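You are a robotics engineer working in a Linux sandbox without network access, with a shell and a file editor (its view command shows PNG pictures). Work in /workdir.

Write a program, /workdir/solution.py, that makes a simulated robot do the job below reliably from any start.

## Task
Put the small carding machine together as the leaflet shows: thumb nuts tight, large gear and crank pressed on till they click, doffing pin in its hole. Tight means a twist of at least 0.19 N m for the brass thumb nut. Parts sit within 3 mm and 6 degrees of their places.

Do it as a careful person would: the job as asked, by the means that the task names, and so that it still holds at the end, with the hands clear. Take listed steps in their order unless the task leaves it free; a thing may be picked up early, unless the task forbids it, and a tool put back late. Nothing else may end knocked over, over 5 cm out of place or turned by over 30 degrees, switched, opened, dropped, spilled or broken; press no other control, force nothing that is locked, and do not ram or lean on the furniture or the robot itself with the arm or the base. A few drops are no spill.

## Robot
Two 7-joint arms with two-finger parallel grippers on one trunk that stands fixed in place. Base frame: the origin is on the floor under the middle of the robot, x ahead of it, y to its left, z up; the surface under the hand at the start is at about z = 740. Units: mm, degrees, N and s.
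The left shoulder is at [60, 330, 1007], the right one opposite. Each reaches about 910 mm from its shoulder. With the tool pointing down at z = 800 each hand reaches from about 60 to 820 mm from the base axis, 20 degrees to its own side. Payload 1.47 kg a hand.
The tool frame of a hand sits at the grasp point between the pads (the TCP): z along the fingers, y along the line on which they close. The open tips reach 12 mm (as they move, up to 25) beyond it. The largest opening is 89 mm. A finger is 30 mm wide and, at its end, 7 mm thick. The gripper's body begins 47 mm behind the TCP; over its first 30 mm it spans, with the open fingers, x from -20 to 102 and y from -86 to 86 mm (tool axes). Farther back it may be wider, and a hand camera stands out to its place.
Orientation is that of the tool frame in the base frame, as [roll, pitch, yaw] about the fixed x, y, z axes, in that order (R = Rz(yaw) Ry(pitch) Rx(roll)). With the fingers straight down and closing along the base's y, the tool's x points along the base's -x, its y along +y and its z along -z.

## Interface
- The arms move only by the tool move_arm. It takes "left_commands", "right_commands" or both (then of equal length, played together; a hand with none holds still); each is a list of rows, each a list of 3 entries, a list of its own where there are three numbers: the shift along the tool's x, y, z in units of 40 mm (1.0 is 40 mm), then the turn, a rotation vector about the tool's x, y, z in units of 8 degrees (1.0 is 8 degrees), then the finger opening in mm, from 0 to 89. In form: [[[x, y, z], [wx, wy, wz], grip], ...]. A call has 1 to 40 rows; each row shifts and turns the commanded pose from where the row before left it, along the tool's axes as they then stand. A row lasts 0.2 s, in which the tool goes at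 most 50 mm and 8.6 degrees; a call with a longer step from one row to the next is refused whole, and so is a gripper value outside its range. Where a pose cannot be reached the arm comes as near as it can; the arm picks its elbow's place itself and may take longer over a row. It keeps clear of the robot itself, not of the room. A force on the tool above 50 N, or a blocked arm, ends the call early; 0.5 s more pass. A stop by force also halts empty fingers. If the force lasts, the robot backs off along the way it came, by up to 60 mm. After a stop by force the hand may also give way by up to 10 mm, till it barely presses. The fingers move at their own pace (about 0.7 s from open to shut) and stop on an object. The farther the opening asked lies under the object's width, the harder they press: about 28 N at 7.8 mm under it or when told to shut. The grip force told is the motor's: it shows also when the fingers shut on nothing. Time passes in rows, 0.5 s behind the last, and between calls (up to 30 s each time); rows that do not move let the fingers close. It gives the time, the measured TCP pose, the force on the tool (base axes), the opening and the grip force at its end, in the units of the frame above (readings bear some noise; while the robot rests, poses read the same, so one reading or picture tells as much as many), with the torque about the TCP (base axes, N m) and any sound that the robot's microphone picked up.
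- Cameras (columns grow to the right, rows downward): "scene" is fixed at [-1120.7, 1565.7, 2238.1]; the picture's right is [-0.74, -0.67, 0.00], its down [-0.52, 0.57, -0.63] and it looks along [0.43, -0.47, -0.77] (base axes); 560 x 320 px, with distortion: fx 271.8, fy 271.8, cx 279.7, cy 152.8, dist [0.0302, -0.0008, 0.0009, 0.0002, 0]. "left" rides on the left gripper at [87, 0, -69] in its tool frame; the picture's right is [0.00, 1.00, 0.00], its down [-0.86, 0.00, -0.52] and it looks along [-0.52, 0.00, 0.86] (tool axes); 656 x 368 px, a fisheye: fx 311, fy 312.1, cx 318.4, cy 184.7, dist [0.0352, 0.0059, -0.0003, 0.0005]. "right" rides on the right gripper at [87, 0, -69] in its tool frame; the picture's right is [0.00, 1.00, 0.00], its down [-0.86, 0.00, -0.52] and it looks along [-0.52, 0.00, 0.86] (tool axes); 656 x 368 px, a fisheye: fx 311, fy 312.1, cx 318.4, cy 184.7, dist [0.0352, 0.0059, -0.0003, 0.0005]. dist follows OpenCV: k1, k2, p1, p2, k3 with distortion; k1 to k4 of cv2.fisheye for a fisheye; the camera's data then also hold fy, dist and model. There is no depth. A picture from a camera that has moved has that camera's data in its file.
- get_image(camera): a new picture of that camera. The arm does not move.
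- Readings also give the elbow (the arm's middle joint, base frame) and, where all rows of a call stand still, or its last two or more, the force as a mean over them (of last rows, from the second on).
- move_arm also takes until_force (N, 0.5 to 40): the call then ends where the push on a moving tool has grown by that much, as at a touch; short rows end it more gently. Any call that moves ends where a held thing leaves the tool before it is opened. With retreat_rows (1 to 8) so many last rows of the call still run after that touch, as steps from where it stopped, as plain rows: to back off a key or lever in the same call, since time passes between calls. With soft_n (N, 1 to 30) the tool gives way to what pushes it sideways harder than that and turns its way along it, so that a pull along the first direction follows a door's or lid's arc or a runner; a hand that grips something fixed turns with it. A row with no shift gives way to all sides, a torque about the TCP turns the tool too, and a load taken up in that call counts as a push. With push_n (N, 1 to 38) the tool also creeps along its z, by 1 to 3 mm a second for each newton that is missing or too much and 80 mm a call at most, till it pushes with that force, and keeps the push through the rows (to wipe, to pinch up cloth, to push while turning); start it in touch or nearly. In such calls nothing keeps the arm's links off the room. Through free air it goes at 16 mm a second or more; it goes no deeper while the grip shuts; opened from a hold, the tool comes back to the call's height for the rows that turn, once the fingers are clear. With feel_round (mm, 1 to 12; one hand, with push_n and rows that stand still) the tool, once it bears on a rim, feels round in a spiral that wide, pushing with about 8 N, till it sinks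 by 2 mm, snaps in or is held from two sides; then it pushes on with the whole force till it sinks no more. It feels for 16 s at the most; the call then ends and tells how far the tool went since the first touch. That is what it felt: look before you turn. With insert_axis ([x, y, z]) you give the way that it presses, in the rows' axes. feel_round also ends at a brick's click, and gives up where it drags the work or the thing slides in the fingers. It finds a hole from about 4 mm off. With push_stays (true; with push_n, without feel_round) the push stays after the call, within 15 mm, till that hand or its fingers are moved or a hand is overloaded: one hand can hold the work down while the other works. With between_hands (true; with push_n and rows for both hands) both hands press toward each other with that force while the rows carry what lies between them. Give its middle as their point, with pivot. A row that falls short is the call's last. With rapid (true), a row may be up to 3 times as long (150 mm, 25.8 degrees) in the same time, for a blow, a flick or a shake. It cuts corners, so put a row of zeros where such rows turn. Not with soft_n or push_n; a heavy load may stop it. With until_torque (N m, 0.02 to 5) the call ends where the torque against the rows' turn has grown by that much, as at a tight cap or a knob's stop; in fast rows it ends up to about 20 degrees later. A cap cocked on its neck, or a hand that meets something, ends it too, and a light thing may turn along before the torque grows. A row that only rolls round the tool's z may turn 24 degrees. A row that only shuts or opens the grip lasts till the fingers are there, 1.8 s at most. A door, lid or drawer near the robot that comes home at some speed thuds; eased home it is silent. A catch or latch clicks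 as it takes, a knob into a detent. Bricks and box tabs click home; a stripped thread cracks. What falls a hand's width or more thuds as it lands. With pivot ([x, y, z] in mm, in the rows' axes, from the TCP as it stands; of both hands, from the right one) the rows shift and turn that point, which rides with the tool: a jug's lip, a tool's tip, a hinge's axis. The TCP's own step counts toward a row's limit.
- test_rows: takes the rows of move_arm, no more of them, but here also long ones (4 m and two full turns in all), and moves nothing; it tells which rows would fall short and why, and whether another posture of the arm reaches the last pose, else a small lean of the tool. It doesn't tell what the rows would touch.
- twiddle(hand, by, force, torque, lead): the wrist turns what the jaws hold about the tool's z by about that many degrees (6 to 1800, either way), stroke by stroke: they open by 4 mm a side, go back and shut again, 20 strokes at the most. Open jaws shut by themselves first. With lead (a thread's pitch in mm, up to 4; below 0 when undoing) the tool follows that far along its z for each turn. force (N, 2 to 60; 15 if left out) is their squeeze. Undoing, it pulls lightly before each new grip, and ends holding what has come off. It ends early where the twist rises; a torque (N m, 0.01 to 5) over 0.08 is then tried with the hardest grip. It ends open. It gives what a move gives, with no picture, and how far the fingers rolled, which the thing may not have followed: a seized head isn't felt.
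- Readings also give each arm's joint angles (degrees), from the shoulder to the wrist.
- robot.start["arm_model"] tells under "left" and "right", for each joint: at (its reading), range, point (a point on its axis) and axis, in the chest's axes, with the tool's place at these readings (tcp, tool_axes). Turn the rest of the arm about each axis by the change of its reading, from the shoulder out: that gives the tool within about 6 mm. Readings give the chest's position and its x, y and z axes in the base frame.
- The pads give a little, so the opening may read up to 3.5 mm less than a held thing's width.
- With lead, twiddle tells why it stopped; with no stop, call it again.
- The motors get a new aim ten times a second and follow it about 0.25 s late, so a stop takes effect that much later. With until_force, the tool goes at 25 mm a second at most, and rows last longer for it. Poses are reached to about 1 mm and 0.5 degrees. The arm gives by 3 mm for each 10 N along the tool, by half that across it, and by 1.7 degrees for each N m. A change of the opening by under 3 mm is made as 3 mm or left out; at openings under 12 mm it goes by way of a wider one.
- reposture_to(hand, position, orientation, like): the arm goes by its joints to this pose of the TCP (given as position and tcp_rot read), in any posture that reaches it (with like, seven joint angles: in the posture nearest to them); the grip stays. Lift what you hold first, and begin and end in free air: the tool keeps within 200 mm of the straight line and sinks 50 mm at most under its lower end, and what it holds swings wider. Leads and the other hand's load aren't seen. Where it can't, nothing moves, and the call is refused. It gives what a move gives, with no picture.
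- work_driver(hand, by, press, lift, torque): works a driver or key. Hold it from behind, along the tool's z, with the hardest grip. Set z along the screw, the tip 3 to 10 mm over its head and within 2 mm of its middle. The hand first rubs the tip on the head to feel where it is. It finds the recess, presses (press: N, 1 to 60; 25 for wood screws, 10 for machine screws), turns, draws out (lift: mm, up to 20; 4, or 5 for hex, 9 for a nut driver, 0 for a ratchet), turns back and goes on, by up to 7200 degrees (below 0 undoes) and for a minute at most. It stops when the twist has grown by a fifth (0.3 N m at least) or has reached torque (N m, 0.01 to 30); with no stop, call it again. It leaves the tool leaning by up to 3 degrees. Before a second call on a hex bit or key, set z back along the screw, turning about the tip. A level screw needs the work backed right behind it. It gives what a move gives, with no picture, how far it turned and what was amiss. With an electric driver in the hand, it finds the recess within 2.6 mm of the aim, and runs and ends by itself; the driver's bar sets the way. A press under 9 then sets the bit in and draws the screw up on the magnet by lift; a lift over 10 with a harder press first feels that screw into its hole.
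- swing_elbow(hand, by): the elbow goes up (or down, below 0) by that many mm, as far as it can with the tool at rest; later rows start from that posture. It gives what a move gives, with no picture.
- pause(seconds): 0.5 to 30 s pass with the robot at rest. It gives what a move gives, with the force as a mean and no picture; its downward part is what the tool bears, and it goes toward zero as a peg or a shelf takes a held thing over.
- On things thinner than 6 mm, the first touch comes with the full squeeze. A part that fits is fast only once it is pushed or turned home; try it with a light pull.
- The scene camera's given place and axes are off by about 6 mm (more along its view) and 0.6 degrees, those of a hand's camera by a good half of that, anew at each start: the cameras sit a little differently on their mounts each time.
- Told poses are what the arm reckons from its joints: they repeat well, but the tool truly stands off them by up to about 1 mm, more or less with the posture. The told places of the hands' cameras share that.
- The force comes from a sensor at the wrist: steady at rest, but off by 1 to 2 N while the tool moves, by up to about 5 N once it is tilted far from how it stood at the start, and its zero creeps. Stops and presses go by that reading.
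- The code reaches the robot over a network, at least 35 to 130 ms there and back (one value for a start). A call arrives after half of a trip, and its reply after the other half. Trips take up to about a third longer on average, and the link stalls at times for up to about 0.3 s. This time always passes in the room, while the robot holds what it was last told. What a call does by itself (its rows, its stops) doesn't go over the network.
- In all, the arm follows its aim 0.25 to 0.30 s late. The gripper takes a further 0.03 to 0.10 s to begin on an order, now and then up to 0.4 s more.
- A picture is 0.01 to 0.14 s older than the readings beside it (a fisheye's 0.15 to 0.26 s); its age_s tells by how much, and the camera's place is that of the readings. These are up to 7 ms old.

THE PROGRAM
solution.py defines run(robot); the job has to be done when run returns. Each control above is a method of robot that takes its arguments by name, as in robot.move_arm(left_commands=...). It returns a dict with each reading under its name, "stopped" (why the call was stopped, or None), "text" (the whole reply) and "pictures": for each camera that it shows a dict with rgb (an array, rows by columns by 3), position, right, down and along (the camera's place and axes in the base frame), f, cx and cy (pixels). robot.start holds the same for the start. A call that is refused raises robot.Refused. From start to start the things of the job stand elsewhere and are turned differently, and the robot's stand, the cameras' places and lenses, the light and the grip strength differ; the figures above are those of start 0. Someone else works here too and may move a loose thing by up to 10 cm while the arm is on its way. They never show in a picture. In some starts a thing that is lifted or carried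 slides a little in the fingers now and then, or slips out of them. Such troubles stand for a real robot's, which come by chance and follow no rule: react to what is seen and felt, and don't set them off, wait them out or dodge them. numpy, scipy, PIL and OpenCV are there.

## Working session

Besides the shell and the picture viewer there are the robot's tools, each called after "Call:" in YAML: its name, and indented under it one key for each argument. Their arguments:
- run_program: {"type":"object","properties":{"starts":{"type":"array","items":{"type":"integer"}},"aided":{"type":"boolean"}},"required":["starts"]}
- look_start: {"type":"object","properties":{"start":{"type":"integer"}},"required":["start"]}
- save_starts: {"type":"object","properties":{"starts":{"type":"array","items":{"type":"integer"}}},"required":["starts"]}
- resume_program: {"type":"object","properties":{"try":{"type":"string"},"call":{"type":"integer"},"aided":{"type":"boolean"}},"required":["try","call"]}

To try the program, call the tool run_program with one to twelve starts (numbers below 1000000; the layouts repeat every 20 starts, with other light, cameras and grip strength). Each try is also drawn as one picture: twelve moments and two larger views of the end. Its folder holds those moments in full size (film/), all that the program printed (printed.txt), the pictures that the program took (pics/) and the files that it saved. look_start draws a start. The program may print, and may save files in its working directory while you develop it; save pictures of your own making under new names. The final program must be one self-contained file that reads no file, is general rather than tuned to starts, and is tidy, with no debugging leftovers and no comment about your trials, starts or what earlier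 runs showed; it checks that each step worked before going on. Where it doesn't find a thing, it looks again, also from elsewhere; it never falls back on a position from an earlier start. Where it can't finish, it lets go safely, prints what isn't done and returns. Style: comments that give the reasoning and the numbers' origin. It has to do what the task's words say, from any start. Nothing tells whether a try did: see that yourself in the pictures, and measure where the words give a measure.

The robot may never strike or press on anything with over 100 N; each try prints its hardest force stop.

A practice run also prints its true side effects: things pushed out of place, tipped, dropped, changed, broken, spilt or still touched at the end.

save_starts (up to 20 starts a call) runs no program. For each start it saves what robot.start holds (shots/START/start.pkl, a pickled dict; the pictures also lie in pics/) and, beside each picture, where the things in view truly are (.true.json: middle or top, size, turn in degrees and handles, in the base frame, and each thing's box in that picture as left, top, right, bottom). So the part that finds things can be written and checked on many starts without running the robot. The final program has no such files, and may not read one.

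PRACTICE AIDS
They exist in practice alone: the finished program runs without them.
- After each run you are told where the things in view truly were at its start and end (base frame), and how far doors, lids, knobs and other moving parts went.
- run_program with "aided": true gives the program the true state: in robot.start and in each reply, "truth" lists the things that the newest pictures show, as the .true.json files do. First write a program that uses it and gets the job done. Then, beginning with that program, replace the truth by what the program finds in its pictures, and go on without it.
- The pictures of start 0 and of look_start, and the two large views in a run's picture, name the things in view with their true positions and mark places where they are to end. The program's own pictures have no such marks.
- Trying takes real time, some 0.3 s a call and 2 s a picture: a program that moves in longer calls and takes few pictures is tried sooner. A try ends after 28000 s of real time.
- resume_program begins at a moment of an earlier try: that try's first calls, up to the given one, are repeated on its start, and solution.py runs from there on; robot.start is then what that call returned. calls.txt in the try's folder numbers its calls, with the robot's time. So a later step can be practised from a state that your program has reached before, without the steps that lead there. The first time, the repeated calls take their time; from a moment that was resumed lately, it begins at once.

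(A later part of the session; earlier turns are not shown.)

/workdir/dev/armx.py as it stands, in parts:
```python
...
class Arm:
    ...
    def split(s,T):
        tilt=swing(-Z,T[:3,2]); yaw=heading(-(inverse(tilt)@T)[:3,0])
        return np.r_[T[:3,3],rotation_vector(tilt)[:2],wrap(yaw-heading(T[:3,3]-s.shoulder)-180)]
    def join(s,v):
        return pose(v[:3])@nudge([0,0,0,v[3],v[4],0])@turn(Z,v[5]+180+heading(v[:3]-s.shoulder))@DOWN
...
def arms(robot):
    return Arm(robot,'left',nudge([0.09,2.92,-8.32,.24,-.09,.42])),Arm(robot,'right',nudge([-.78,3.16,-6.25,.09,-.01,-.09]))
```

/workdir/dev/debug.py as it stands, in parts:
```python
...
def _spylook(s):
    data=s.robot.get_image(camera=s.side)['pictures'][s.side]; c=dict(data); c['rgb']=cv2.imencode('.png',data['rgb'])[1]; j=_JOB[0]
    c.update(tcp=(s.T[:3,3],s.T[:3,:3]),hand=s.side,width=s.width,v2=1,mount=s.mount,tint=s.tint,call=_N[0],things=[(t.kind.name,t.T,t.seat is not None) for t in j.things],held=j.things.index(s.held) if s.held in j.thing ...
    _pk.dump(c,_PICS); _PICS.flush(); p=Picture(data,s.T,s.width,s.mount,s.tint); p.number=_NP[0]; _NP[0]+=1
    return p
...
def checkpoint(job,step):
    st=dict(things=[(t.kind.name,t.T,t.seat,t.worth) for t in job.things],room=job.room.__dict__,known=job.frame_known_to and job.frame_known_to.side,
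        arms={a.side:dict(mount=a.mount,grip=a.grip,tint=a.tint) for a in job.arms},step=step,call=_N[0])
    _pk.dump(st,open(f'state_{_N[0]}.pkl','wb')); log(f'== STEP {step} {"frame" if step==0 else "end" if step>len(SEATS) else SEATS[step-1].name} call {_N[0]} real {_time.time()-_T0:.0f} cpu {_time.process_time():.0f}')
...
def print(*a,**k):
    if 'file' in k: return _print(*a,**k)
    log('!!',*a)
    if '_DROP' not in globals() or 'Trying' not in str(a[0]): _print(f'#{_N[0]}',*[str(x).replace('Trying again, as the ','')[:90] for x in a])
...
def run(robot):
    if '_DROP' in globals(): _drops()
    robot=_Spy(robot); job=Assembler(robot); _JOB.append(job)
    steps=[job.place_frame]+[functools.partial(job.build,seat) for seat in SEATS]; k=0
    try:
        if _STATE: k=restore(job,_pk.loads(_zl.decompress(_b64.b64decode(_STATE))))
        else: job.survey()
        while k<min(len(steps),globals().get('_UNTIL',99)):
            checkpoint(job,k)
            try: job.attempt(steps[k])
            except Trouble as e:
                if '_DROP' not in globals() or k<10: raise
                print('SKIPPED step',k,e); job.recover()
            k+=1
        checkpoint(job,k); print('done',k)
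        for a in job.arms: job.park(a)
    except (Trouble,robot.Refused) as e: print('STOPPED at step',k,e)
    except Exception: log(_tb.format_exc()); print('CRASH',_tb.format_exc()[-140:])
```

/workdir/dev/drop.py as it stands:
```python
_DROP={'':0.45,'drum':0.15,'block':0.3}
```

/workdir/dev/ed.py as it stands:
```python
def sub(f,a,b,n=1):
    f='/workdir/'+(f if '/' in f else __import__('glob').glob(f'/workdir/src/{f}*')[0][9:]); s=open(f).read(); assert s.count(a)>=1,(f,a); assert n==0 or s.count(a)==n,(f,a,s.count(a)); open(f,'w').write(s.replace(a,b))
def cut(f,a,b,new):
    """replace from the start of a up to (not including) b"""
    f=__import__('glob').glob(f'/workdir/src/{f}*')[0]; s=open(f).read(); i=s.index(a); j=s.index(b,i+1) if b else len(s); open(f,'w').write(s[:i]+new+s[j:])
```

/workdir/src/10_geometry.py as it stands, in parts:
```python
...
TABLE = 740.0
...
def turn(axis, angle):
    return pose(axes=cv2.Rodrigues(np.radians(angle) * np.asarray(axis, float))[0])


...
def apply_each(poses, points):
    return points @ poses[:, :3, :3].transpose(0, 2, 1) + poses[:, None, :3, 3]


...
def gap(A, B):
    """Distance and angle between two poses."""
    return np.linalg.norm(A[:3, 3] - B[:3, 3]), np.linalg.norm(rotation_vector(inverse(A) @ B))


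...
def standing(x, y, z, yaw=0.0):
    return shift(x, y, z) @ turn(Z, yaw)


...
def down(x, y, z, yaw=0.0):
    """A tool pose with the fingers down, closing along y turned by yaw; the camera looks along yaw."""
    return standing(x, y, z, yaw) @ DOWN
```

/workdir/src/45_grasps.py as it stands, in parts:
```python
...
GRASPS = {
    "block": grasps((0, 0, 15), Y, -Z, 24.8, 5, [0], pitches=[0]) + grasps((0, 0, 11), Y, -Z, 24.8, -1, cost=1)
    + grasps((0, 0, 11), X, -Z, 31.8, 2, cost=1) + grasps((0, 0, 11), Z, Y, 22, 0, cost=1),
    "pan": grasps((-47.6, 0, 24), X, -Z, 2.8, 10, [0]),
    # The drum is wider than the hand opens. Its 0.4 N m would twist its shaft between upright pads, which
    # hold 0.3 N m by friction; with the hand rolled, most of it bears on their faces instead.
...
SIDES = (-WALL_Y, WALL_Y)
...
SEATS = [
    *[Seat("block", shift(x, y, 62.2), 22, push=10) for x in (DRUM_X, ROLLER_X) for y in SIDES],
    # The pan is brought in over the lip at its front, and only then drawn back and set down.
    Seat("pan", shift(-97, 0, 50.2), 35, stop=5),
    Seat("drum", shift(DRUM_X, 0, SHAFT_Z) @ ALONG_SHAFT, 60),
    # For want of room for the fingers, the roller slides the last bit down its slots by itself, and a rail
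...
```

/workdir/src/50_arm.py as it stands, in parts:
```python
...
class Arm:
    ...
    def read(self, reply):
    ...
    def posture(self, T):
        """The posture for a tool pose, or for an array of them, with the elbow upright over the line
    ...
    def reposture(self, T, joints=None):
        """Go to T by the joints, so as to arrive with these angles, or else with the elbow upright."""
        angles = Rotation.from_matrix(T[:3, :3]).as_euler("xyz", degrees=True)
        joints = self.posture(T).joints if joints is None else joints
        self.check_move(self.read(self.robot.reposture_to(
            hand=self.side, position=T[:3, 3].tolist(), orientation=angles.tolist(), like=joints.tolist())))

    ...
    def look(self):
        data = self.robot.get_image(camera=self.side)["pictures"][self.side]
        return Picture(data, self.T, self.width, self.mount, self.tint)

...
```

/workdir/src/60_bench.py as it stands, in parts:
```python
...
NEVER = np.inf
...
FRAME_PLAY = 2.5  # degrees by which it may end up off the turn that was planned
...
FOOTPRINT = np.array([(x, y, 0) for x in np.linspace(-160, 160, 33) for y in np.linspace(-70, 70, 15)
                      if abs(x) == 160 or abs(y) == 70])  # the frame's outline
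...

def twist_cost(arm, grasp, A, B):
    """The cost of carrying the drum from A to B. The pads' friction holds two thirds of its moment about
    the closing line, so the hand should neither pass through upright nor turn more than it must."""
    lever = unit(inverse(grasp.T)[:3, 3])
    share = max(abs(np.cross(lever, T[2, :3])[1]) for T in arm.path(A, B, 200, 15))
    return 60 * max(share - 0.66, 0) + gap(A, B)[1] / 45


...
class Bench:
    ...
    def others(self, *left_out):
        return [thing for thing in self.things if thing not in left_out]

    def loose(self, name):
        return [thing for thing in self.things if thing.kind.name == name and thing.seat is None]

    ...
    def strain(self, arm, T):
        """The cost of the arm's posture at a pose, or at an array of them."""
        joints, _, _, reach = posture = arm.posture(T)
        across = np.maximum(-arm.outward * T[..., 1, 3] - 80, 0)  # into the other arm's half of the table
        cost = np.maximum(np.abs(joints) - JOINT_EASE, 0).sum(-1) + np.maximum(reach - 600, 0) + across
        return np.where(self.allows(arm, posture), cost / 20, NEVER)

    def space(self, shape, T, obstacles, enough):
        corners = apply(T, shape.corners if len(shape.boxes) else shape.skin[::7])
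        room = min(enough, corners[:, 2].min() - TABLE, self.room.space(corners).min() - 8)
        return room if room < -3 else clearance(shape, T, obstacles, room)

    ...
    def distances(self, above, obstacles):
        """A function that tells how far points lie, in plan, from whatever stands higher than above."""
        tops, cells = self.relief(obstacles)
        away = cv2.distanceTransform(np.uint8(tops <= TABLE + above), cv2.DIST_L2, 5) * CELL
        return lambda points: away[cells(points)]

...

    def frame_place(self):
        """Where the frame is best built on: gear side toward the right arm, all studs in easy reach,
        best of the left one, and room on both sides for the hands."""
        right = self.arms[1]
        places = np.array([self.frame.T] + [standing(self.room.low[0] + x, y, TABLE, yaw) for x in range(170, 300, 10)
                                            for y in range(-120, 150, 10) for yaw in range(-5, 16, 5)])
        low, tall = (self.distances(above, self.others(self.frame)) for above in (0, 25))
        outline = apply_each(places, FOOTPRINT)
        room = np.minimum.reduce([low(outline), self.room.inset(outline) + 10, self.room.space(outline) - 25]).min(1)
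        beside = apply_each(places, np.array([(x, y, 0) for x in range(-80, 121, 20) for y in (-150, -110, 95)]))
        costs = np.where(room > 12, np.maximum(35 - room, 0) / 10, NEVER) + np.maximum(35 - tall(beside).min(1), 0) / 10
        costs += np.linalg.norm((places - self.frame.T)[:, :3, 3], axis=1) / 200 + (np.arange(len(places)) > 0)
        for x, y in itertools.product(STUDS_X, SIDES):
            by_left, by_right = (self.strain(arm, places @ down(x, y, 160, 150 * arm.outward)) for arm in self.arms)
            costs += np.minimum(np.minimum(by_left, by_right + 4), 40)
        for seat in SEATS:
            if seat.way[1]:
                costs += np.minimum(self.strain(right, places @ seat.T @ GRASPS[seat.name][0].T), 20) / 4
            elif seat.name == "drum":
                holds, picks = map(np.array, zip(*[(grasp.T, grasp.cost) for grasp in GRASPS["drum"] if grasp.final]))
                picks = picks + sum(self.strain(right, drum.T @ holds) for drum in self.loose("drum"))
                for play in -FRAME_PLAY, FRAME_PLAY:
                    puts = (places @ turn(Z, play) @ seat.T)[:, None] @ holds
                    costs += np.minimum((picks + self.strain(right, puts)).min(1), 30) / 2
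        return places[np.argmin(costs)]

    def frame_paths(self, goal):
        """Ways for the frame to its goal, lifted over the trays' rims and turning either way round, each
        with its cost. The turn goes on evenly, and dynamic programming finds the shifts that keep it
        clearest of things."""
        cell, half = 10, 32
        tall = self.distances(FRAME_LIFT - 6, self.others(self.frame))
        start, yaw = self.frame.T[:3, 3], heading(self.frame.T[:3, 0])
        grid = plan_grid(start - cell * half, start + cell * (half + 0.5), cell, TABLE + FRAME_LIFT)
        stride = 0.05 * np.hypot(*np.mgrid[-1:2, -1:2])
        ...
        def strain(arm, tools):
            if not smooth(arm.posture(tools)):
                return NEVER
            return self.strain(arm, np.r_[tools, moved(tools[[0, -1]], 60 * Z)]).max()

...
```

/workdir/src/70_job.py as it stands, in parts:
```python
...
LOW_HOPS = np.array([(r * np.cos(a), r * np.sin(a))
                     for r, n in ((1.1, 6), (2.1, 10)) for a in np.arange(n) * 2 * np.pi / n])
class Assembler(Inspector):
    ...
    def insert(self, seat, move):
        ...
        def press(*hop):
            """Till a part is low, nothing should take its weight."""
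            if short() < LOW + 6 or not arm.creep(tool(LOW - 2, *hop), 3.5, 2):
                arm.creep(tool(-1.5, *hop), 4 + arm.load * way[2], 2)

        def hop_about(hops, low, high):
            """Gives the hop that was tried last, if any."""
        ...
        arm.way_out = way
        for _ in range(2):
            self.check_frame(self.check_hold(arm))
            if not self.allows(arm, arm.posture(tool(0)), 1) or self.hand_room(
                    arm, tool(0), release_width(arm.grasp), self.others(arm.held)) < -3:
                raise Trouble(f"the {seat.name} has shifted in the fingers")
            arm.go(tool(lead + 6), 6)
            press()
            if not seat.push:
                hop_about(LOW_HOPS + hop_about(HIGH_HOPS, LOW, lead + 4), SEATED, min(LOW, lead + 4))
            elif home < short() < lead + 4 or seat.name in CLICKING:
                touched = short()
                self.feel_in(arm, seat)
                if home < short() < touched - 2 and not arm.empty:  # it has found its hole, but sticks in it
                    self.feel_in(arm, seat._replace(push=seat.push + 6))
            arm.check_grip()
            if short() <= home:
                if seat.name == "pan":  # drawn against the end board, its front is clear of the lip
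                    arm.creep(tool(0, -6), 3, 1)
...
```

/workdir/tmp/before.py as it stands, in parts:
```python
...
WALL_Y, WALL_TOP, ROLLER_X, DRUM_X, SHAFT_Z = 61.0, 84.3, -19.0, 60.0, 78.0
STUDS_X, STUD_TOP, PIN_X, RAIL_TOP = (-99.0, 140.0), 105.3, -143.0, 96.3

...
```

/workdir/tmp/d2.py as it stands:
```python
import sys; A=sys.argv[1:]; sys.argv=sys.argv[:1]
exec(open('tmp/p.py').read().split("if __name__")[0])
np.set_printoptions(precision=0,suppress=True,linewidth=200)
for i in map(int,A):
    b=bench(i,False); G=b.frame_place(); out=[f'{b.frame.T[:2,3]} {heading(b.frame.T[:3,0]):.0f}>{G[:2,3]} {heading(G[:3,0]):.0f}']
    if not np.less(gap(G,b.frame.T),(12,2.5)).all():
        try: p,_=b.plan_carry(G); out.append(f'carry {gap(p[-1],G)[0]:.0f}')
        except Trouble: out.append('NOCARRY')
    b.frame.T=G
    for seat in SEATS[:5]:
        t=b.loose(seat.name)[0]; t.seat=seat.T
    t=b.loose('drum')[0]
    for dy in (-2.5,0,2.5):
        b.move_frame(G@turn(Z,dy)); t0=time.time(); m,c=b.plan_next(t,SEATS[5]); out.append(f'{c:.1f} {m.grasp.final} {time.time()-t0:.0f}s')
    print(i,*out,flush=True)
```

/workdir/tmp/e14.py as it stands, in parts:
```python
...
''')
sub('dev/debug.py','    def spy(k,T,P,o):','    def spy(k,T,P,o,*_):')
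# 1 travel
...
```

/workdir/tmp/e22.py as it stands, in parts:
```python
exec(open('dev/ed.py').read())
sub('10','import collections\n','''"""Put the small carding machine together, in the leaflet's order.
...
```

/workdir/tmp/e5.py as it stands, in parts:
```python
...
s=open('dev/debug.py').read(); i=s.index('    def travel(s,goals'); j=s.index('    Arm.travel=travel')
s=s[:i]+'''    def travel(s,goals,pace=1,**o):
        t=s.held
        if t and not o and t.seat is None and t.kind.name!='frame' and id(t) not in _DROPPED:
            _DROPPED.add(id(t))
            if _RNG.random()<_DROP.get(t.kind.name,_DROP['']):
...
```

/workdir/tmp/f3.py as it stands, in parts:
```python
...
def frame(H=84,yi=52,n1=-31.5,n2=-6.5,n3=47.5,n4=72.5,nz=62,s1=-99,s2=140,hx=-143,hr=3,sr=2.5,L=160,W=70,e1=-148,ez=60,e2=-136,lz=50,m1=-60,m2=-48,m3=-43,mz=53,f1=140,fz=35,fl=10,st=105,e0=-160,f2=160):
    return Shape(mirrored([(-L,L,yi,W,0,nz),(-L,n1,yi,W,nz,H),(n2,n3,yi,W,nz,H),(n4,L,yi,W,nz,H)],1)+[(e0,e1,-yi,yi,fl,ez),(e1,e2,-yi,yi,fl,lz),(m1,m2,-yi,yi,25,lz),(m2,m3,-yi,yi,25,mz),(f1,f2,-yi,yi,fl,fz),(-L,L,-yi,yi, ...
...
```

```bash
cd /workdir; grep -h "" runs/02[789]_*/printed.txt | sed 's/^#[0-9]* //' | cut -c1-70 | sort | uniq -c | sort -rn | head -40; for r in runs/029_*; do echo $r; sed -n '/fetched pin/,/confirm/p' $r/log.txt | grep "hold\|rel\|feel" | cut -c1-200 | sed 's/ q \[.*ely//' | head -12; done 2>&1 | head -90
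```

```text
     26 done 21
      5 right arm did not get through: stopped (right hand): the held thing le
      4 right arm finds no place to look from.
      4 right arm did not get through: out of reach.
      4 frame is not where it was.
      4 drum is not where it was.
      4 Trying again, as there is no room to hold the frame.
      4 Trying again, as no nut was found.
      3 right arm did not get through: stopped in row 4 (right hand): the held
      3 left arm did not get through: stopped (left hand): the held thing left
      3 fingers met something on their way to the nut.
      2 roller has left the fingers.
      2 nut is gone.
      2 left arm did not get through: out of reach.
      2 frame was not found.
      2 fingers did not close on the pin.
      2 Trying again, as no way for the left arm.
      2 STOPPED at step 6 the drum is not where it was
      2 STOPPED at step 14 there is no room to hold the frame
      1 roller did not go in.
      1 right arm did not get through: stopped in row 9 (right hand): the held
      1 right arm did not get through: stopped in row 5 (right hand): the held
      1 right arm did not get through: stopped in row 3 (right hand): the held
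      1 rail has left the fingers.
      1 post is gone.
      1 pin did not go in.
      1 pan did not go in.
      1 nut is stuck.
      1 nut has left the fingers.
      1 nut does not sit right.
      1 left arm did not get through: stopped in row 6 (left hand): the held t
      1 left arm did not get through: stopped in row 5 (left hand): the held t
      1 left arm did not get through: stopped in row 3 (left hand): the held t
      1 fingers did not close on the nut.
      1 block has left the fingers.
      1 STOPPED at step 7 the frame was not found
      1 STOPPED at step 6 the right arm finds no place to look from
      1 STOPPED at step 13 the right arm did not get through: out of reach
      1 STOPPED at step 13 the left arm did not get through: out of reach
      1 STOPPED at step 13 the fingers met something on their way to the nut
runs/029_start180
hold pin [-0.42,-0.09,-0.24] [0.06,-0.3,-0.0] agree [0.62,0.7] frame 0.56
     rel [0.0,0.0,61.2,0.2,0.1,0.3]
     rel [0.3,0.2,11.3,0.2,0.1,-0.2]
     rel [-0.3,0.9,-0.8,0.2,0.1,-0.2]
runs/029_start182
hold pin [-0.17,0.06,-0.06] [0.07,-0.13,0.0] agree [0.57,0.58] frame 0.48
     rel [0.5,1.0,62.2,0.4,-0.1,-0.1]
     rel [0.4,0.1,13.1,-0.2,-0.1,-0.1]
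     rel [0.2,0.4,0.3,0.3,-0.0,-0.2]
runs/029_start184
hold pin [-0.18,0.06,0.07] [-0.06,-0.17,-0.0] agree [0.64,0.66] frame 0.63
     rel [-0.3,0.6,62.3,0.1,0.1,0.1]
     rel [-0.5,0.9,12.5,0.1,0.2,0.1]
     rel [-0.6,-0.6,-1.1,-0.0,0.1,-0.0]
runs/029_start185
hold pin [-0.6,0.17,-0.66] [-0.18,-0.27,0.0] agree [0.49,0.61] frame 0.48
     rel [-0.2,-0.1,61.9,-0.3,0.3,0.1]
     rel [0.0,1.1,12.8,0.2,0.1,0.1]
     rel [-0.1,0.9,-1.9,0.2,0.1,0.1]
runs/029_start188
hold pin [-0.23,-0.06,-0.41] [0.09,-1.54,0.0] agree [0.6,0.71] frame 0.77
     rel [1.0,-0.5,62.2,0.2,-0.3,0.1]
     rel [0.5,0.1,53.3,0.2,-0.3,0.1]
  #1293 t2720 l move_ left_co=3 push_n=6 feel_ro=3 [313.0,90.3,879.9] [-178.7,-0.4,-86.2] F [0.7,0.2,0.9] M [0.04,0.07,-0.04] w 18.2 27.7 353 the left tool went since the
     rel [0.8,0.4,-3.9,1.1,-1.4,-0.0]
runs/029_start193
hold pin [-0.3,0.02,0.16] [-0.09,-0.31,-0.0] agree [0.58,0.61] frame 0.54
     rel [-0.3,-0.2,62.8,-0.2,0.2,0.3]
     rel [-0.3,0.5,10.8,0.3,0.2,-0.2]
     rel [0.7,0.2,-1.6,0.3,-0.4,-0.2]
runs/029_start194
hold pin [-0.35,0.13,-0.5] [-0.11,0.13,0.0] agree [0.57,0.68] frame 0.74
     rel [-0.1,-0.6,61.6,-0.1,-0.1,0.0]
     rel [-0.8,0.5,11.5,0.5,0.2,0.0]
     rel [-0.0,0.1,-1.4,-0.2,-0.1,0.0]
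runs/029_start195
hold pin [-0.12,-0.1,-0.28] [0.09,0.12,-0.0] agree [0.56,0.61] frame 0.7
     rel [0.3,0.1,62.1,-0.0,-0.1,0.0]
     rel [0.7,0.0,12.6,-0.0,-0.1,0.0]
     rel [-0.0,0.2,-1.3,-0.1,-0.1,0.0]
runs/029_start196
runs/029_start197
hold pin [-0.34,0.05,-0.42] [-0.07,0.06,-0.0] agree [0.65,0.71] frame 0.64
     rel [0.6,0.6,61.5,0.1,0.1,-0.3]
     rel [0.4,0.4,11.7,0.1,0.1,0.2]
     rel [-0.1,0.5,-1.8,0.1,0.1,0.2]
runs/029_start198
hold pin [-0.08,-0.1,-0.2] [0.2,0.08,-0.0] agree [0.58,0.66] frame 0.73
     rel [0.5,0.1,61.7,-0.0,0.0,0.1]
     rel [0.2,-0.1,12.0,-0.0,0.0,0.1]
     rel [0.4,0.1,-1.4,-0.0,0.0,0.1]
runs/029_start199
```

```bash
cd /workdir; f=$(grep -l "pin did not go in" runs/02[789]_*/printed.txt); d=$(dirname $f); echo $d; sed -n '/fetched pin/,/pin did not/p' $d/log.txt | grep -v repos | cut -c1-420 | sed 's/ q \[.*ely//' | head -30; for r in runs/02[78]_*; do sed -n '/fetched pin/,/confirm/p' $r/log.txt | grep "rel\|feel_ro" | sed 's/.*went since/FEEL/' | cut -c1-150 | tr -s ' ' | tr '\n' ' ' | grep FEEL | cut -c1-420; done; for s in 219 205 201; do tail -75 runs/030_start$s/calls.txt | sed 's/move_arm/m/;s/reposture_to/R/;s/ s / /;s/get_image/I/' | tr '\n' ';'; echo; done
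```

```text
runs/027_start159
fetched pin left final True tilt 3.73 goal <[301.3,185.6,768.0] hx14.7 z[-0.0,-0.0,1.0]>
  #1260 t2622 l move_ left_co=2 [300.8,185.4,964.6] [180.0,0.3,-0.5] F [-0.2,0.6,-0.9] M [-0.07,0.03,-0.01] w 18.4 28.0 402
  #1261 image left P185 None
hold pin [-0.31,-0.12,-0.33] [0.08,-0.12,-0.0] agree [0.62,0.68] frame 0.65
  #1262 t2624 l move_ left_co=5 [301.7,185.7,944.7] [-179.9,-0.5,0.0] F [0.1,0.7,-0.9] M [-0.08,0.07,-0.01] w 18.4 28.3 400
     rel [1.2,0.2,61.4,0.1,-0.4,0.3]
  #1263 t2626 l move_ left_co=26 until_f=3.5 [302.0,185.6,936.7] [-179.9,-0.5,0.0] F [-0.3,1.1,0.2] M [-0.06,0.09,-0.01] w 18.4 27.8 398 STOP 7 (left hand): touch
     rel [1.5,0.1,53.4,0.1,-0.4,0.3]
  #1264 t2644 l move_ left_co=3 push_n=6 feel_ro=3 [305.5,185.2,933.4] [179.8,-0.5,-1.3] F [-0.2,1.5,6.5] M [0.05,0.12,-0.01] w 18.0 27.6 394 the left tool went since the first touch: [2.8,-0.1,-3.2]
     rel [4.6,-1.8,50.1,-0.2,-0.3,-1.0]
  #1265 t2645 l move_ left_co=4 [303.8,186.0,960.8] [179.8,-0.4,-0.3] F [-0.1,0.7,-0.6] M [-0.08,0.04,-0.01] w 18.0 27.9 397
  #1266 t2646 l move_ left_co=2 [305.4,184.8,964.3] [179.9,-0.3,-1.1] F [0.0,0.8,-0.5] M [-0.11,0.05,-0.01] w 18.0 27.9 397
!! Trying again,as the pin did not go in.
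fetched pin left final False tilt 21.99 goal <[615.5,283.9,748.3] hx150.0 z[0.5,0.866,0.0]>
  #1364 t2878 l move_ left_co=4 [417.8,285.8,907.5] [164.3,15.7,16.8] F [0.2,0.6,-0.5] M [-0.09,0.11,0.0] w 4.8 25.8 333
  #1369 t2885 l move_ left_co=8 [635.4,317.7,807.8] [-179.9,22.6,62.1] F [-0.1,0.6,-0.9] M [-0.12,0.08,0.01] w 4.8 26.0 352
  #1370 t2888 l move_ left_co=15 until_f=3.6 [636.4,317.9,775.7] [-179.8,22.6,62.1] F [-0.1,0.5,0.6] M [-0.13,0.08,0.02] w 0.0 22.5 353 STOP 14 (left hand): touch
  #1371 t2890 l move_ left_co=2 [635.9,317.5,776.4] [-179.9,22.6,62.1] F [0.7,1.2,1.0] M [-0.12,0.07,0.01] w 12.0 0.1 353
  #1372 t2891 l move_ left_co=5 [643.7,333.3,817.6] [-179.8,22.6,62.2] F [0.1,0.7,-0.6] M [-0.1,0.1,0.0] w 12.0 0.0 358
  #1375 t2895 l move_ left_co=2 [645.0,335.1,844.4] [180.0,0.2,35.4] F [0.1,0.3,-0.2] M [-0.04,0.08,-0.01] w 12.0 0.0 331
  #1376 image left P206 None
  #1378 t2898 l move_ left_co=2 [605.2,334.5,844.2] [-180.0,0.0,-34.4] F [0.4,0.7,-0.6] M [-0.09,0.12,-0.01] w 12.0 0.0 333
  #1379 image left P207 None
refit pin True <[617.3,279.2,739.9] hx148.3 z[0.523,0.846,0.099]> by [1.8,-4.8,-8.4,4.9,-2.9,-1.7] w 0.39 [0.36,0.41]
  #1384 t2916 l move_ left_co=3 [679.4,378.8,816.1] [179.9,-24.4,-121.8] F [0.4,0.6,-0.2] M [-0.09,0.12,-0.01] w 28.0 0.1 388
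  #1385 image left P208 None
refit pin True <[617.7,278.6,741.8] hx148.7 z[0.517,0.853,0.072]> by [0.4,-0.5,1.9,-1.4,0.8,0.5] w 0.36 [0.35,0.38,0.32]
  #1386 t2918 l move_ left_co=3 [674.5,372.3,794.1] [179.9,-25.5,-121.1] F [0.1,0.4,-0.4] M [-0.07,0.1,0.0] w 28.0 0.0 388
  #1387 t2920 l move_ left_co=7 until_f=5 [669.8,364.5,775.0] [-179.7,-26.1,-121.3] F [0.6,0.3,-0.7] M [-0.08,0.18,-0.03] w 28.0 0.0 383
  #1388 t2921 l move_ left_co=2 [669.8,364.4,773.8] [-179.7,-26.1,-121.3] F [0.5,0.5,-0.5] M [-0.1,0.15,-0.02] w 18.4 27.7 384
 rel [1.2,0.2,61.4,0.1,-0.4,0.3]  rel [1.5,0.1,53.4,0.1,-0.4,0.3] FEEL the first touch: [2.8,-0.1,-3.2]  rel [4.6,-1.8,50.1,-0.2,-0.3,-1.0]  rel [-0.1,0.4,62.4,0.4,0.1,0.1]  rel [-0.1,-0.8,11.1,-0.4,0.2,0.1]  rel [0.4,-0.2,-1.7,-0.0,-0.1,0.1] 
 rel [0.8,-0.2,61.9,0.2,-0.2,0.1]  rel [1.3,-0.2,53.0,0.2,-0.2,0.1] FEEL the first touch: [-1.4,-0.3,-1.3]  rel [-0.4,-1.0,-2.7,-0.0,-0.2,2.3] 
 rel [0.9,-0.3,62.0,-0.1,-0.3,0.3]  rel [0.6,-0.4,54.5,-0.1,-0.3,0.3] FEEL the first touch: [2.0,0.3,-2.0]  rel [0.6,1.3,-2.3,0.4,0.7,2.3] 
 rel [1.1,0.0,61.6,0.2,-0.3,0.3]  rel [1.1,0.2,54.0,0.2,-0.2,-0.2] FEEL the first touch: [-1.4,1.4,-1.4]  rel [-0.1,0.6,-2.6,-0.3,-0.4,-0.5] 
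 rel [0.8,0.4,62.0,0.1,-0.3,-0.2]  rel [0.9,0.2,52.8,0.1,-0.3,-0.2] FEEL the first touch: [0.7,1.6,-1.7]  rel [2.2,-0.1,-3.3,-0.5,-0.5,-0.0] 
1203 2440.2 m;1204 2442.2 m;1205 2459.4 m;1206 2476.3 m;1207 2477.7 m;1208 2478.7 m;1209 2478.8 I;1210 2480.4 m;1211 2482.9 m;1212 2500.1 m;1213 2517.0 m;1214 2518.6 m;1215 2519.6 m;1216 2522.2 m;1217 2525.9 m;1218 2526.8 R;1219 2530.2 m;1220 2531.2 R;1221 2534.6 m;1222 2535.4 R;1223 2536.5 m;1224 2543.7 m;1225 2545.1 m;1226 2546.7 m;1227 2548.7 R;1228 2549.8 R;1229 2551.6 m;1230 2551.6 I;1231 2555.9 R;1232 2556.9 m;1233 2557.0 I;1234 2558.6 R;1235 2559.8 R;1236 2560.8 m;1237 2560.9 I;1238 2563.2 R;1239 2564.2 m;1240 2564.2 I;1241 2572.4 R;1242 2573.8 m;1243 2573.9 I;1244 2575.2 m;1245 2577.2 m;1246 2578.4 m;1247 2581.6 m;1248 2583.4 m;1249 2584.7 R;1250 2585.8 R;1251 2586.8 R;1252 2588.2 m;1253 2588.3 I;1254 2589.9 m;1255 2596.0 m;1256 2598.4 m;1257 2599.6 m;1258 2601.2 m;1259 2602.6 R;1260 2603.7 R;1261 2604.7 m;1262 2604.8 I;1263 2609.2 R;1264 2610.2 m;1265 2610.2 I;1266 2612.1 R;1267 2613.3 R;1268 2614.3 m;1269 2614.4 I;1270 2616.9 R;1271 2617.9 m;1272 2617.9 I;1273 2619.3 R;1274 2620.4 R;1275 2621.5 R;1276 2622.7 R;1277 2623.7 m;
1179 2473.3 m;1180 2490.5 m;1181 2507.3 m;1182 2508.7 m;1183 2509.7 m;1184 2509.8 I;1185 2511.4 m;1186 2513.9 m;1187 2531.1 m;1188 2547.9 m;1189 2549.5 m;1190 2550.5 m;1191 2553.1 m;1192 2556.4 m;1193 2557.3 R;1194 2560.3 m;1195 2561.2 R;1196 2564.2 m;1197 2565.1 R;1198 2567.8 m;1199 2568.7 R;1200 2569.7 m;1201 2575.9 m;1202 2577.1 m;1203 2578.7 m;1204 2580.7 R;1205 2581.7 R;1206 2583.6 m;1207 2583.7 I;1208 2587.9 R;1209 2588.9 m;1210 2588.9 I;1211 2590.2 m;1212 2592.2 R;1213 2593.7 R;1214 2594.7 m;1215 2594.7 I;1216 2597.8 R;1217 2598.8 m;1218 2598.8 I;1219 2607.5 R;1220 2609.1 m;1221 2609.2 I;1222 2610.4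 m;1223 2612.4 m;1224 2613.6 m;1225 2616.8 m;1226 2618.6 m;1227 2620.5 R;1228 2622.3 R;1229 2623.7 m;1230 2623.8 I;1231 2625.4 m;1232 2631.2 m;1233 2633.4 m;1234 2634.6 m;1235 2636.2 m;1236 2637.9 m;1237 2638.0 I;1238 2642.3 R;1239 2643.3 m;1240 2643.4 I;1241 2645.2 R;1242 2646.3 R;1243 2647.4 R;1244 2648.4 m;1245 2648.4 I;1246 2650.9 R;1247 2651.9 m;1248 2652.0 I;1249 2653.3 R;1250 2654.4 R;1251 2655.5 R;1252 2656.6 R;1253 2657.6 m;
1277 2763.1 m;1278 2764.3 m;1279 2766.0 m;1280 2767.5 R;1281 2768.8 R;1282 2770.0 R;1283 2771.1 R;1284 2772.2 R;1285 2773.3 R;1286 2774.4 R;1287 2775.4 m;1288 2777.0 R;1289 2778.2 R;1290 2780.2 R;1291 2781.3 R;1292 2782.4 R;1293 2783.5 R;1294 2786.2 m;1295 2786.3 I;1296 2790.7 R;1297 2791.7 m;1298 2791.8 I;1299 2793.3 R;1300 2794.7 R;1301 2796.5 m;1302 2796.6 I;1303 2798.8 R;1304 2800.0 m;1305 2800.1 I;1306 2826.2 R;1307 2827.9 R;1308 2829.4 R;1309 2831.0 R;1310 2832.4 m;1311 2832.5 I;1312 2833.8 m;1313 2835.9 m;1314 2837.3 m;1315 2840.5 m;1316 2842.1 R;1317 2843.2 R;1318 2845.2 R;1319 2847.3 R;1320 2849.6 R;1321 2850.8 m;1322 2850.9 I;1323 2852.6 m;1324 2858.6 m;1325 2860.6 m;1326 2861.9 m;1327 2863.5 m;1328 2864.8 R;1329 2866.0 R;1330 2867.1 R;1331 2868.2 R;1332 2869.3 R;1333 2870.3 m;1334 2870.4 I;1335 2874.8 R;1336 2875.8 m;1337 2875.9 I;1338 2878.7 R;1339 2879.9 R;1340 2880.9 m;1341 2881.0 I;1342 2884.5 R;1343 2885.5 m;1344 2885.6 I;1345 2887.8 R;1346 2888.9 R;1347 2890.0 R;1348 2891.2 R;1349 2892.3 R;1350 2893.4 R;1351 2894.4 m;
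```

```bash
cd /workdir; cat > tmp/ins.py <<'E'
import glob,re,collections,numpy as np,sys
D=collections.defaultdict(list)
for f in sorted(glob.glob(sys.argv[1]+'/log.txt')):
    L=open(f).read().split('\n'); cur=None
    for i,l in enumerate(L):
        if l.startswith('hold '):
            cur=dict(kind=l.split()[1],rels=[],feel=[],run=f.split('/')[1][-3:],hops=0,side=None); D[cur['kind']].append(cur)
        elif cur is not None:
            if l.strip().startswith('rel'): cur['rels'].append(eval(l.split()[1]))
            elif 'feel_ro' in l: cur['feel'].append(len(cur['rels']))
            elif l.startswith(('confirm','!!','frame','fetched')) or 'twidd' in l: cur=None
            if cur and cur['side'] is None and l.startswith('  #'): cur['side']=l.split()[2]
np.set_printoptions(precision=2,suppress=True)
for k,C in D.items():
    C=[c for c in C if len(c['rels'])>1]; ax=[0,2] if 'gear' in k or k=='crank' else [0,1]
    easy=[c for c in C if not c['feel'] and len(c['rels'])<=(5 if k=='pan' else 3)]; hard=[c for c in C if c not in easy]
    e=np.array([np.array(c['rels'][1])[ax] for c in easy]).reshape(-1,2); h=np.array([np.array(c['rels'][1])[ax] for c in hard]).reshape(-1,2)
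    end=np.array([np.array(c['rels'][-1])[ax] for c in C])
    print(k,'easy',len(e),e.mean(0) if len(e) else '',e.std(0) if len(e) else '','hard',len(h),h.mean(0) if len(h) else '',h.std(0) if len(h) else '','end',np.median(end,0),'two feels',sum(len(c['feel'])>1 for c in C),'long',sum(len(c['rels'])>12 for c in C))
E
python3 tmp/ins.py 'runs/02[789]_*'
```

```text
block easy 100 [-0.   -0.03] [0.31 0.27] hard 49 [-0.08 -0.12] [0.46 0.28] end [ 0.  -0.1] two feels 1 long 0
pan easy 32 [-0.01 -0.08] [0.41 0.36] hard 9 [ 0.51 -0.64] [0.65 0.64] end [-0.7 -0.1] two feels 0 long 5
drum easy 33 [-0.26 -0.39] [0.63 0.55] hard 0   end [0.1 0. ] two feels 0 long 0
roller easy 31 [0.02 0.13] [0.63 0.87] hard 7 [0.14 0.09] [0.33 0.5 ] end [0.25 0.  ] two feels 0 long 2
rail easy 64 [ 0.08 -0.05] [0.34 0.38] hard 0   end [0. 0.] two feels 0 long 0
nut easy 116 [-0.08  0.  ] [0.25 0.3 ] hard 9 [ 0.27 -0.03] [0.2  0.25] end [-0.1  0. ] two feels 0 long 0
small easy 12 [  0.12 -11.95] [0.39 0.28] hard 14 [  0.12 -30.48] [0.33 6.22] end [ 0.05 -0.1 ] two feels 0 long 0
large easy 0   hard 26 [  0.3 -16.7] [0.47 2.82] end [ 1.3  -1.55] two feels 0 long 0
crank easy 0   hard 26 [0.19 0.08] [0.47 0.34] end [0.25 0.1 ] two feels 0 long 0
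post easy 39 [ 0.14 -0.08] [0.32 0.36] hard 13 [0.28 0.3 ] [0.26 0.51] end [0.25 0.1 ] two feels 0 long 0
brush easy 26 [ 0.43 -0.17] [0.37 0.31] hard 0   end [ 0.4 -0.1] two feels 0 long 0
pin easy 21 [-0.01  0.18] [0.53 0.44] hard 6 [0.98 0.  ] [0.36 0.22] end [0.  0.2] two feels 0 long 0
```

```bash
cd /workdir; cat >> tmp/ins.py <<'E'
for k in sys.argv[2:]:
    for c in D[k]:
        if len(c['rels'])>(5 if k=='pan' else 3): print(k,c['run'],c['side'],len(c['rels']),' '.join('%.1f,%.1f,%.0f'%tuple(r[:3]) for r in c['rels'][1::2][:12]),'| end',c['rels'][-1])
    print('easy',[tuple(c['rels'][1][:2]) for c in D[k] if 1<len(c['rels'])<=(5 if k=='pan' else 3)])
E
python3 tmp/ins.py 'runs/02[789]_*' pan roller | tail -n +13
```

```text
pan 164 l 6 -1.1,-0.1,11 0.4,0.8,13 -0.9,-0.1,0 | end [-0.9, -0.1, 0.5, 0.1, -0.3, 0.1]
pan 165 l 14 1.3,0.6,35 -0.2,1.8,35 0.6,-2.1,35 -0.3,3.6,34 0.6,-3.8,34 0.3,4.3,34 -0.3,-4.2,35 | end [-0.3, -4.2, 34.7, -0.2, 0.0, 0.3]
pan 165 l 8 0.4,-0.1,35 0.4,1.4,35 0.4,-1.3,13 0.3,-0.5,2 | end [0.3, -0.5, 2.2, -0.1, -0.9, 0.1]
pan 176 l 6 0.9,-1.0,34 -1.0,1.7,12 -1.0,1.5,-0 | end [-1.0, 1.5, -0.0, -0.1, 0.1, 0.1]
pan 180 l 14 0.4,-0.6,29 0.2,1.8,29 -0.4,-2.1,29 -0.1,3.6,30 0.4,-3.4,29 -0.5,4.9,30 -0.1,-4.6,29 | end [-0.1, -4.6, 29.3, -0.0, -0.0, -0.1]
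pan 182 l 7 0.3,-0.7,29 -0.4,1.2,13 -1.0,1.1,-1 | end [-0.6, 1.2, -4.8, 0.2, -0.1, 0.1]
pan 199 l 14 0.7,-1.2,29 -0.6,1.8,29 0.3,-2.1,29 -0.7,3.3,29 0.1,-3.0,29 0.2,4.6,29 -0.2,-4.7,29 | end [-0.2, -4.7, 28.8, -0.3, 0.1, 0.3]
pan 199 l 14 1.1,-1.1,29 -0.2,2.0,29 0.1,-2.2,29 0.0,3.5,29 -0.2,-3.8,29 -0.4,5.5,29 0.8,-4.9,29 | end [0.8, -4.9, 29.4, -0.1, -0.1, 0.0]
pan 199 l 14 0.6,-1.6,29 0.1,2.6,29 -0.0,-2.3,29 -0.1,3.1,29 -0.6,-2.8,29 0.3,5.2,29 0.5,-5.6,29 | end [0.5, -5.6, 29.1, -0.1, -0.2, 0.0]
easy [(-0.0, 0.1), (0.4, 0.3), (-0.3, 0.2), (-0.5, -0.3), (-0.2, -0.2), (-0.6, -0.3), (0.3, 0.5), (-0.4, 0.2), (0.2, -0.8), (0.0, -0.3), (-0.4, 0.1), (-0.2, 0.1), (-0.4, -0.6), (-0.1, 0.1), (0.2, -0.0), (-0.3, 0.2), (0.1, 0.1), (0.9, -0.3), (0.4, 0.1), (0.2, -0.0), (0.4, -0.8), (-0.4, -0.4), (-0.3, 0.9), (0.6, -0.0), (-0.1, 0.1), (0.5, -0.2), (0.2, 0.1), (-0.1, -0.2), (1.0, -0.8), (-0.6, -0.2), (-0.3, -0.1), (-0.4, -0.3)]
roller 153 r 6 -0.3,0.4,17 0.7,1.4,17 -0.5,-1.8,-1 | end [-0.5, -1.8, -0.7, 0.1, -0.1, 0.1]
roller 159 r 40 0.1,-1.0,12 0.5,-0.8,3 1.0,-0.7,3 0.8,-0.9,4 0.4,-0.4,4 0.3,-0.6,4 0.1,-0.4,5 0.8,-0.8,5 1.2,-0.5,4 1.6,-0.5,4 1.4,-0.2,3 1.4,-0.1,4 | end [0.8, -1.2, 2.9, 0.2, -0.1, 0.3]
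roller 162 r 15 0.3,0.3,33 0.2,1.8,32 -0.3,-1.6,33 -0.1,2.5,20 -1.0,0.4,24 -0.6,2.6,25 -0.4,0.2,27 | end [-1.3, 0.0, 27.6, 0.6, -0.3, 0.1]
roller 162 r 10 0.5,0.3,34 -0.7,2.1,33 0.3,-0.9,34 -0.1,2.8,33 0.6,-3.7,34 | end [0.6, -3.7, 34.2, 0.1, 0.1, 0.2]
roller 162 r 9 -0.3,0.2,27 0.3,1.9,26 0.5,-1.5,27 -0.0,3.6,13 | end [1.9, 3.2, 1.3, 0.2, 0.3, -0.2]
roller 165 r 5 0.6,0.6,28 0.1,2.3,13 | end [-0.1, 1.6, -1.2, 0.0, -0.1, 0.1]
roller 184 r 9 0.1,-0.2,21 -0.3,1.3,20 -0.3,-0.6,20 0.9,2.4,12 | end [0.4, 3.1, -1.2, 0.0, 0.1, -0.1]
easy [(-1.1, 1.1), (1.6, -3.9), (0.8, -0.3), (-0.1, 0.2), (0.1, 0.5), (0.2, 0.2), (-1.0, 0.6), (0.2, 0.2), (0.4, 0.1), (-0.1, 0.1), (-0.4, 0.4), (-1.1, 1.2), (0.2, 0.3), (-0.2, 0.7), (-0.4, 0.8), (-1.1, -0.1), (0.3, 0.9), (0.2, 0.7), (0.9, -0.0), (0.6, 0.7), (0.7, -0.4), (0.1, -1.1), (-0.4, 0.4), (0.6, -0.4), (-0.0, 0.0), (0.4, 0.2), (-1.0, -0.0), (0.4, -0.0), (0.3, 0.3), (-0.1, 0.2), (-0.4, 0.5)]
```

```bash
cd /workdir; cat > tmp/e23.py <<'E'
exec(open('dev/ed.py').read())
sub('25','105.3, -143.0, 96.3','105.3, -143.5, 96.3')
sub('70','''            press()
            if not seat.push:
''','''            press()
            if seat.name == "pin":  # it is so long that it would swivel in the fingers rather than slide on its tip
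                hop_about(LOW_HOPS, home, lead + 4)
            if not seat.push:
''')
sub('60','''def twist_cost(arm, grasp, A, B):''','''def overturns(arm, A, B):
    """Whether the forearm's roll has its stop between two poses, so that the wrist has to flip over on the way."""
    return np.abs(arm.posture(A).joints[..., 4] - arm.posture(B).joints[..., 4]) > 180


def twist_cost(arm, grasp, A, B):''')
sub('60','''    return 60 * max(share - 0.66, 0) + gap(A, B)[1] / 45''','''    return NEVER if overturns(arm, A, B) else 60 * max(share - 0.66, 0) + gap(A, B)[1] / 45''')
cut('60','    def frame_place(self):','    def frame_paths','''    def frame_place(self):
        """Where the frame is best built on: gear side toward the right arm, all studs in easy reach,
        best of the left one, and room on both sides for the hands. At a pinch, a finger's width of it may
        stand out over the table's edge."""
        right = self.arms[1]
        places = np.array([self.frame.T] + [
            standing(self.room.low[0] + x, y, TABLE, yaw)
            for x in range(150, 300, 10) for y in range(-120, 150, 10) for yaw in np.arange(-7.5, 15, 2.5)])
        low, tall = (self.distances(above, self.others(self.frame)) for above in (0, 25))
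        outline = apply_each(places, FOOTPRINT)
        room, inset = np.minimum(low(outline), self.room.space(outline) - 25).min(1), self.room.inset(outline).min(1)
        beside = apply_each(places, np.array([(x, y, 0) for x in range(-80, 121, 20) for y in (-150, -110, 95)]))
        costs = np.where((room > 12) & (inset > -15), np.maximum(35 - np.minimum(room, inset + 10), 0) / 10, NEVER)
        costs += np.maximum(-inset, 0) / 4 + np.maximum(35 - tall(beside).min(1), 0) / 10
        costs += np.linalg.norm((places - self.frame.T)[:, :3, 3], axis=1) / 200 + (np.arange(len(places)) > 0)
        for x, y in itertools.product(STUDS_X, SIDES):
            by_left, by_right = (self.strain(arm, places @ down(x, y, 160, 150 * arm.outward)) for arm in self.arms)
            costs += np.minimum(np.minimum(by_left, by_right + 4), 40)
        for seat in SEATS:
            if seat.way[1]:
                costs += np.minimum(self.strain(right, places @ seat.T @ GRASPS[seat.name][0].T), 20) / 4
            elif seat.name == "drum":
                holds, extras = map(np.array, zip(*[(grasp.T, grasp.cost) for grasp in GRASPS["drum"] if grasp.final]))
                for drum, play in itertools.product(self.loose("drum"), (-FRAME_PLAY, FRAME_PLAY)):
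                    picks, puts = drum.T @ holds, (places @ turn(Z, play) @ seat.T)[:, None] @ holds
                    carries = extras + self.strain(right, picks) + self.strain(right, puts)
                    costs += np.minimum(np.where(overturns(right, picks, puts), NEVER, carries).min(1), 30) / 2
        return places[np.argmin(costs)]

''')
E
python3 tmp/e23.py; sed -i 's/b=bench(i,False); G=b.frame_place(); out=\[/b=bench(i,False); t0=time.time(); G=b.frame_place(); out=[f"{time.time()-t0:.0f}s low {b.room.low[0]}",/; s/{heading(G\[:3,0\]):.0f}/{heading(G[:3,0]):.1f}/' tmp/d2.py; (python3 tmp/d2.py 0 1 2 3 4 5 6 7 8 9 > tmp/d2a.txt 2>&1 &); python3 tmp/d2.py 10 11 12 13 14 15 16 17 18 19 > tmp/d2b.txt 2>&1; sleep 15; cat tmp/d2a.txt tmp/d2b.txt
```

```text
0 1s low 280.0 [530. -68.] -17>[490.  60.] 0.0 carry 24 10.3 True 3s 10.6 True 5s 10.9 True 5s
1 1s low 330.0 [516. 101.] 49>[530. 140.] -7.5 carry 24 9.0 True 2s 9.3 True 5s 9.5 True 3s
2 1s low 330.0 [553.   4.] -34>[520.  80.] -2.5 carry 24 9.7 True 5s 10.0 True 4s 10.2 True 4s
3 1s low 225.0 [434.   3.] -162>[445.  60.] 5.0 carry 24 10.6 True 4s 10.9 True 4s 11.1 True 3s
4 1s low 330.0 [ 534. -183.] 7>[520. -60.] -5.0 carry 25 11.3 True 7s 11.6 True 8s 11.8 True 8s
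5 1s low 275.0 [528.  85.] -89>[525. 130.] -7.5 carry 25 8.7 True 1s 9.0 True 4s 9.2 True 4s
6 1s low 280.0 [495. -62.] -179>[470.  20.] 2.5 carry 25 11.0 True 5s 11.3 True 5s 11.6 True 5s
7 1s low 280.0 [482.  31.] -27>[500.  80.] -2.5 carry 24 9.8 True 6s 10.1 True 6s 10.4 True 5s
8 1s low 230.0 [463.  38.] -88>[470.  50.] 2.5 carry 24 10.4 True 4s 10.7 True 3s 11.0 True 3s
9 1s low 380.0 [ 603. -133.] -24>[550. -20.] -2.5 carry 24 11.2 True 7s 11.5 True 5s 11.8 True 5s
10 1s low 275.0 [507.  -6.] -170>[495.  70.] -2.5 carry 24 9.9 True 6s 10.2 True 4s 10.5 True 4s
11 1s low 275.0 [484.  39.] -45>[485.  60.] 0.0 carry 24 10.1 True 2s 10.4 True 2s 10.7 True 2s
12 1s low 380.0 [576. -98.] 18>[550. -20.] -2.5 carry 24 11.1 True 7s 11.4 True 6s 11.7 True 7s
13 1s low 330.0 [543.  14.] 1>[510.  10.] 0.0 carry 25 10.9 True 8s 11.2 True 5s 11.5 True 8s
14 1s low 275.0 [495. -57.] -19>[485.  60.] 0.0 carry 24 10.3 True 4s 10.6 True 9s 10.9 True 10s
15 1s low 275.0 [477. -10.] -178>[495.  70.] -2.5 carry 24 9.9 True 4s 10.2 True 3s 10.5 True 4s
16 1s low 380.0 [ 589. -103.] -120>[550. -20.] -2.5 carry 24 11.3 True 4s 11.6 True 7s 11.9 True 4s
17 1s low 280.0 [514.  83.] 10>[520. 120.] -7.5 carry 24 9.1 True 3s 9.3 True 3s 9.6 True 2s
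18 1s low 280.0 [ 504. -118.] 140>[480. -20.] 0.0 carry 24 11.5 True 9s 11.8 True 7s 12.1 True 6s
19 1s low 225.0 [462. 131.] -161>[455. 130.] 2.5 carry 38 10.0 True 2s 10.3 True 3s 10.5 True 2s
```

```bash
cd /workdir; python3 - <<'E'
exec(open('dev/ed.py').read())
sub('60','np.arange(-7.5, 15, 2.5)','np.arange(-5, 15, 2.5)')
E
cat dev/par.sh; cat >> dev/debug.py <<'E'
_att=Assembler.recover
def _recover(s):
    r=_att(s)
    if '_STEP' in globals() and not any(a.held for a in s.arms) and s.placed is None: checkpoint(s,_STEP)
    return r
Assembler.recover=_recover
E
python3 - <<'E'
exec(open('/workdir/dev/ed.py').read())
sub('dev/debug.py','''            checkpoint(job,k)
            try:''','''            checkpoint(job,k); globals()['_STEP']=k
            try:''')
sub('dev/debug.py','''    data=s.robot.get_image(camera=s.side)['pictures'][s.side]; c=dict(data);''','''    rep=s.robot.get_image(camera=s.side); data=rep['pictures'][s.side]; c=dict(data); c['truth']=rep.get('truth');''')
E
echo "_DROP={'':0.5,'drum':0.35,'block':0.15,'roller':0.4,'rail':0.3,'pan':0.35,'nut':0.4}" > dev/drop.py; timeout 560 dev/par.sh tmp/w.py 2>&1 | cut -c1-200
```

```text
#!/bin/bash
# par.sh script : runs it on the 20 layouts, two at a time
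export OMP_NUM_THREADS=1 OPENBLAS_NUM_THREADS=1
python3 $1 0 1 2 3 4 5 6 7 8 9 > tmp/o1 2>&1 & python3 $1 10 11 12 13 14 15 16 17 18 19 > tmp/o2 2>&1; wait; cat tmp/o1 tmp/o2
```

```bash
cd /workdir; pgrep -fa tmp/w.py; cat tmp/o1 tmp/o2 | cut -c1-200; cat src/10_geometry.py | sed -n '44,130p'
```

```text
0 .....drr11 .............. 66 s; routes 146 20 s
1 .....drr10 ror5 .....NUl9 nul0 ..CRr9 crr3 .... 90 s; routes 154 20 s
2 .....drr10 .............. 65 s; routes 146 19 s
3 .....drr11 .........crr5 .... 60 s; routes 146 20 s
4 .....drr12 .ral6 ....nur6 ....... 59 s; routes 146 20 s
5 ...BLl6 bll0 .drr9 ......NUl38 NUl17 nul0 ..CRr29 CRr19 crr3 .... 152 s; routes 172 24 s
10 ...BLl6 bll0 .drr10 .ral5 ....NUl13 nul0 ..CRr23 crr3 .... 72 s; routes 158 22 s
11 .....drr10 ..RAl13 ral2 ........... 72 s; routes 150 20 s
12 .....drr11 .....NUl18 nul0 NUl20 nur1 ...por5 ... 97 s; routes 154 21 s
13 ...blr5 .drr11 .....NUl9 nul0 NUr22 nur0 ...por7 ... 86 s; routes 160 22 s
14 .....drr11 ......NUl11 nul0 ....... 66 s; routes 150 20 s
15 .....drr10 .....NUl18 nul0 NUl11 nul0 ....... 77 s; routes 154 22 s
16 ...BLl8 bll0 .drr12 ......NUl32 nur1 ...por6 ... 79 s; routes 154 22 s
    return pose(-T[:3, :3].T @ T[:3, 3], T[:3, :3].T)


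def apply(T, points):
    return np.asarray(points, float) @ T[:3, :3].T + T[:3, 3]


def apply_each(poses, points):
    return points @ poses[:, :3, :3].transpose(0, 2, 1) + poses[:, None, :3, 3]


def unit(v):
    v = np.asarray(v, float)
    return v / (np.linalg.norm(v, axis=-1, keepdims=True) + 1e-12)


def dot(a, b):
    return (a * b).sum(-1)


def moved(T, by):
    """T displaced by a vector in the base frame."""
    return pose(by) @ T


def nudge(x):
    """The pose of a shift x[:3] and a rotation vector x[3:]."""
    return pose(x[:3], cv2.Rodrigues(np.radians(np.asarray(x[3:6], float)))[0])


def rotation_vector(T):
    return Rotation.from_matrix(T[:3, :3]).as_rotvec(degrees=True)


def gap(A, B):
    """Distance and angle between two poses."""
    return np.linalg.norm(A[:3, 3] - B[:3, 3]), np.linalg.norm(rotation_vector(inverse(A) @ B))


def angle_between(a, b):
    return np.degrees(np.arccos(np.clip(dot(unit(a), unit(b)), -1, 1)))


def angle_about(axis, a, b):
    """The turn about axis that takes a to b."""
    return np.degrees(np.arctan2(dot(np.cross(a, b), axis), dot(a, b) - dot(a, axis) * dot(b, axis)))


def between(A, B, share):
    return pose(A[:3, 3] + (B - A)[:3, 3] * share, (A @ turn(rotation_vector(inverse(A) @ B), share))[:3, :3])


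def heading(v):
    return np.degrees(np.arctan2(v[..., 1], v[..., 0]))


def wrap(angle):
    return (angle + 180) % 360 - 180


def swing(a, b):
    """The smallest turn that takes direction a to direction b."""
    axis = np.cross(a, b)
    if np.linalg.norm(axis) < 1e-9:
        axis = np.cross(a, X if abs(unit(a)[0]) < 0.9 else Y)
    return turn(unit(axis), angle_between(a, b))


def standing(x, y, z, yaw=0.0):
    return shift(x, y, z) @ turn(Z, yaw)


DOWN = turn(Y, 180)


def down(x, y, z, yaw=0.0):
    """A tool pose with the fingers down, closing along y turned by yaw; the camera looks along yaw."""
    return standing(x, y, z, yaw) @ DOWN
```

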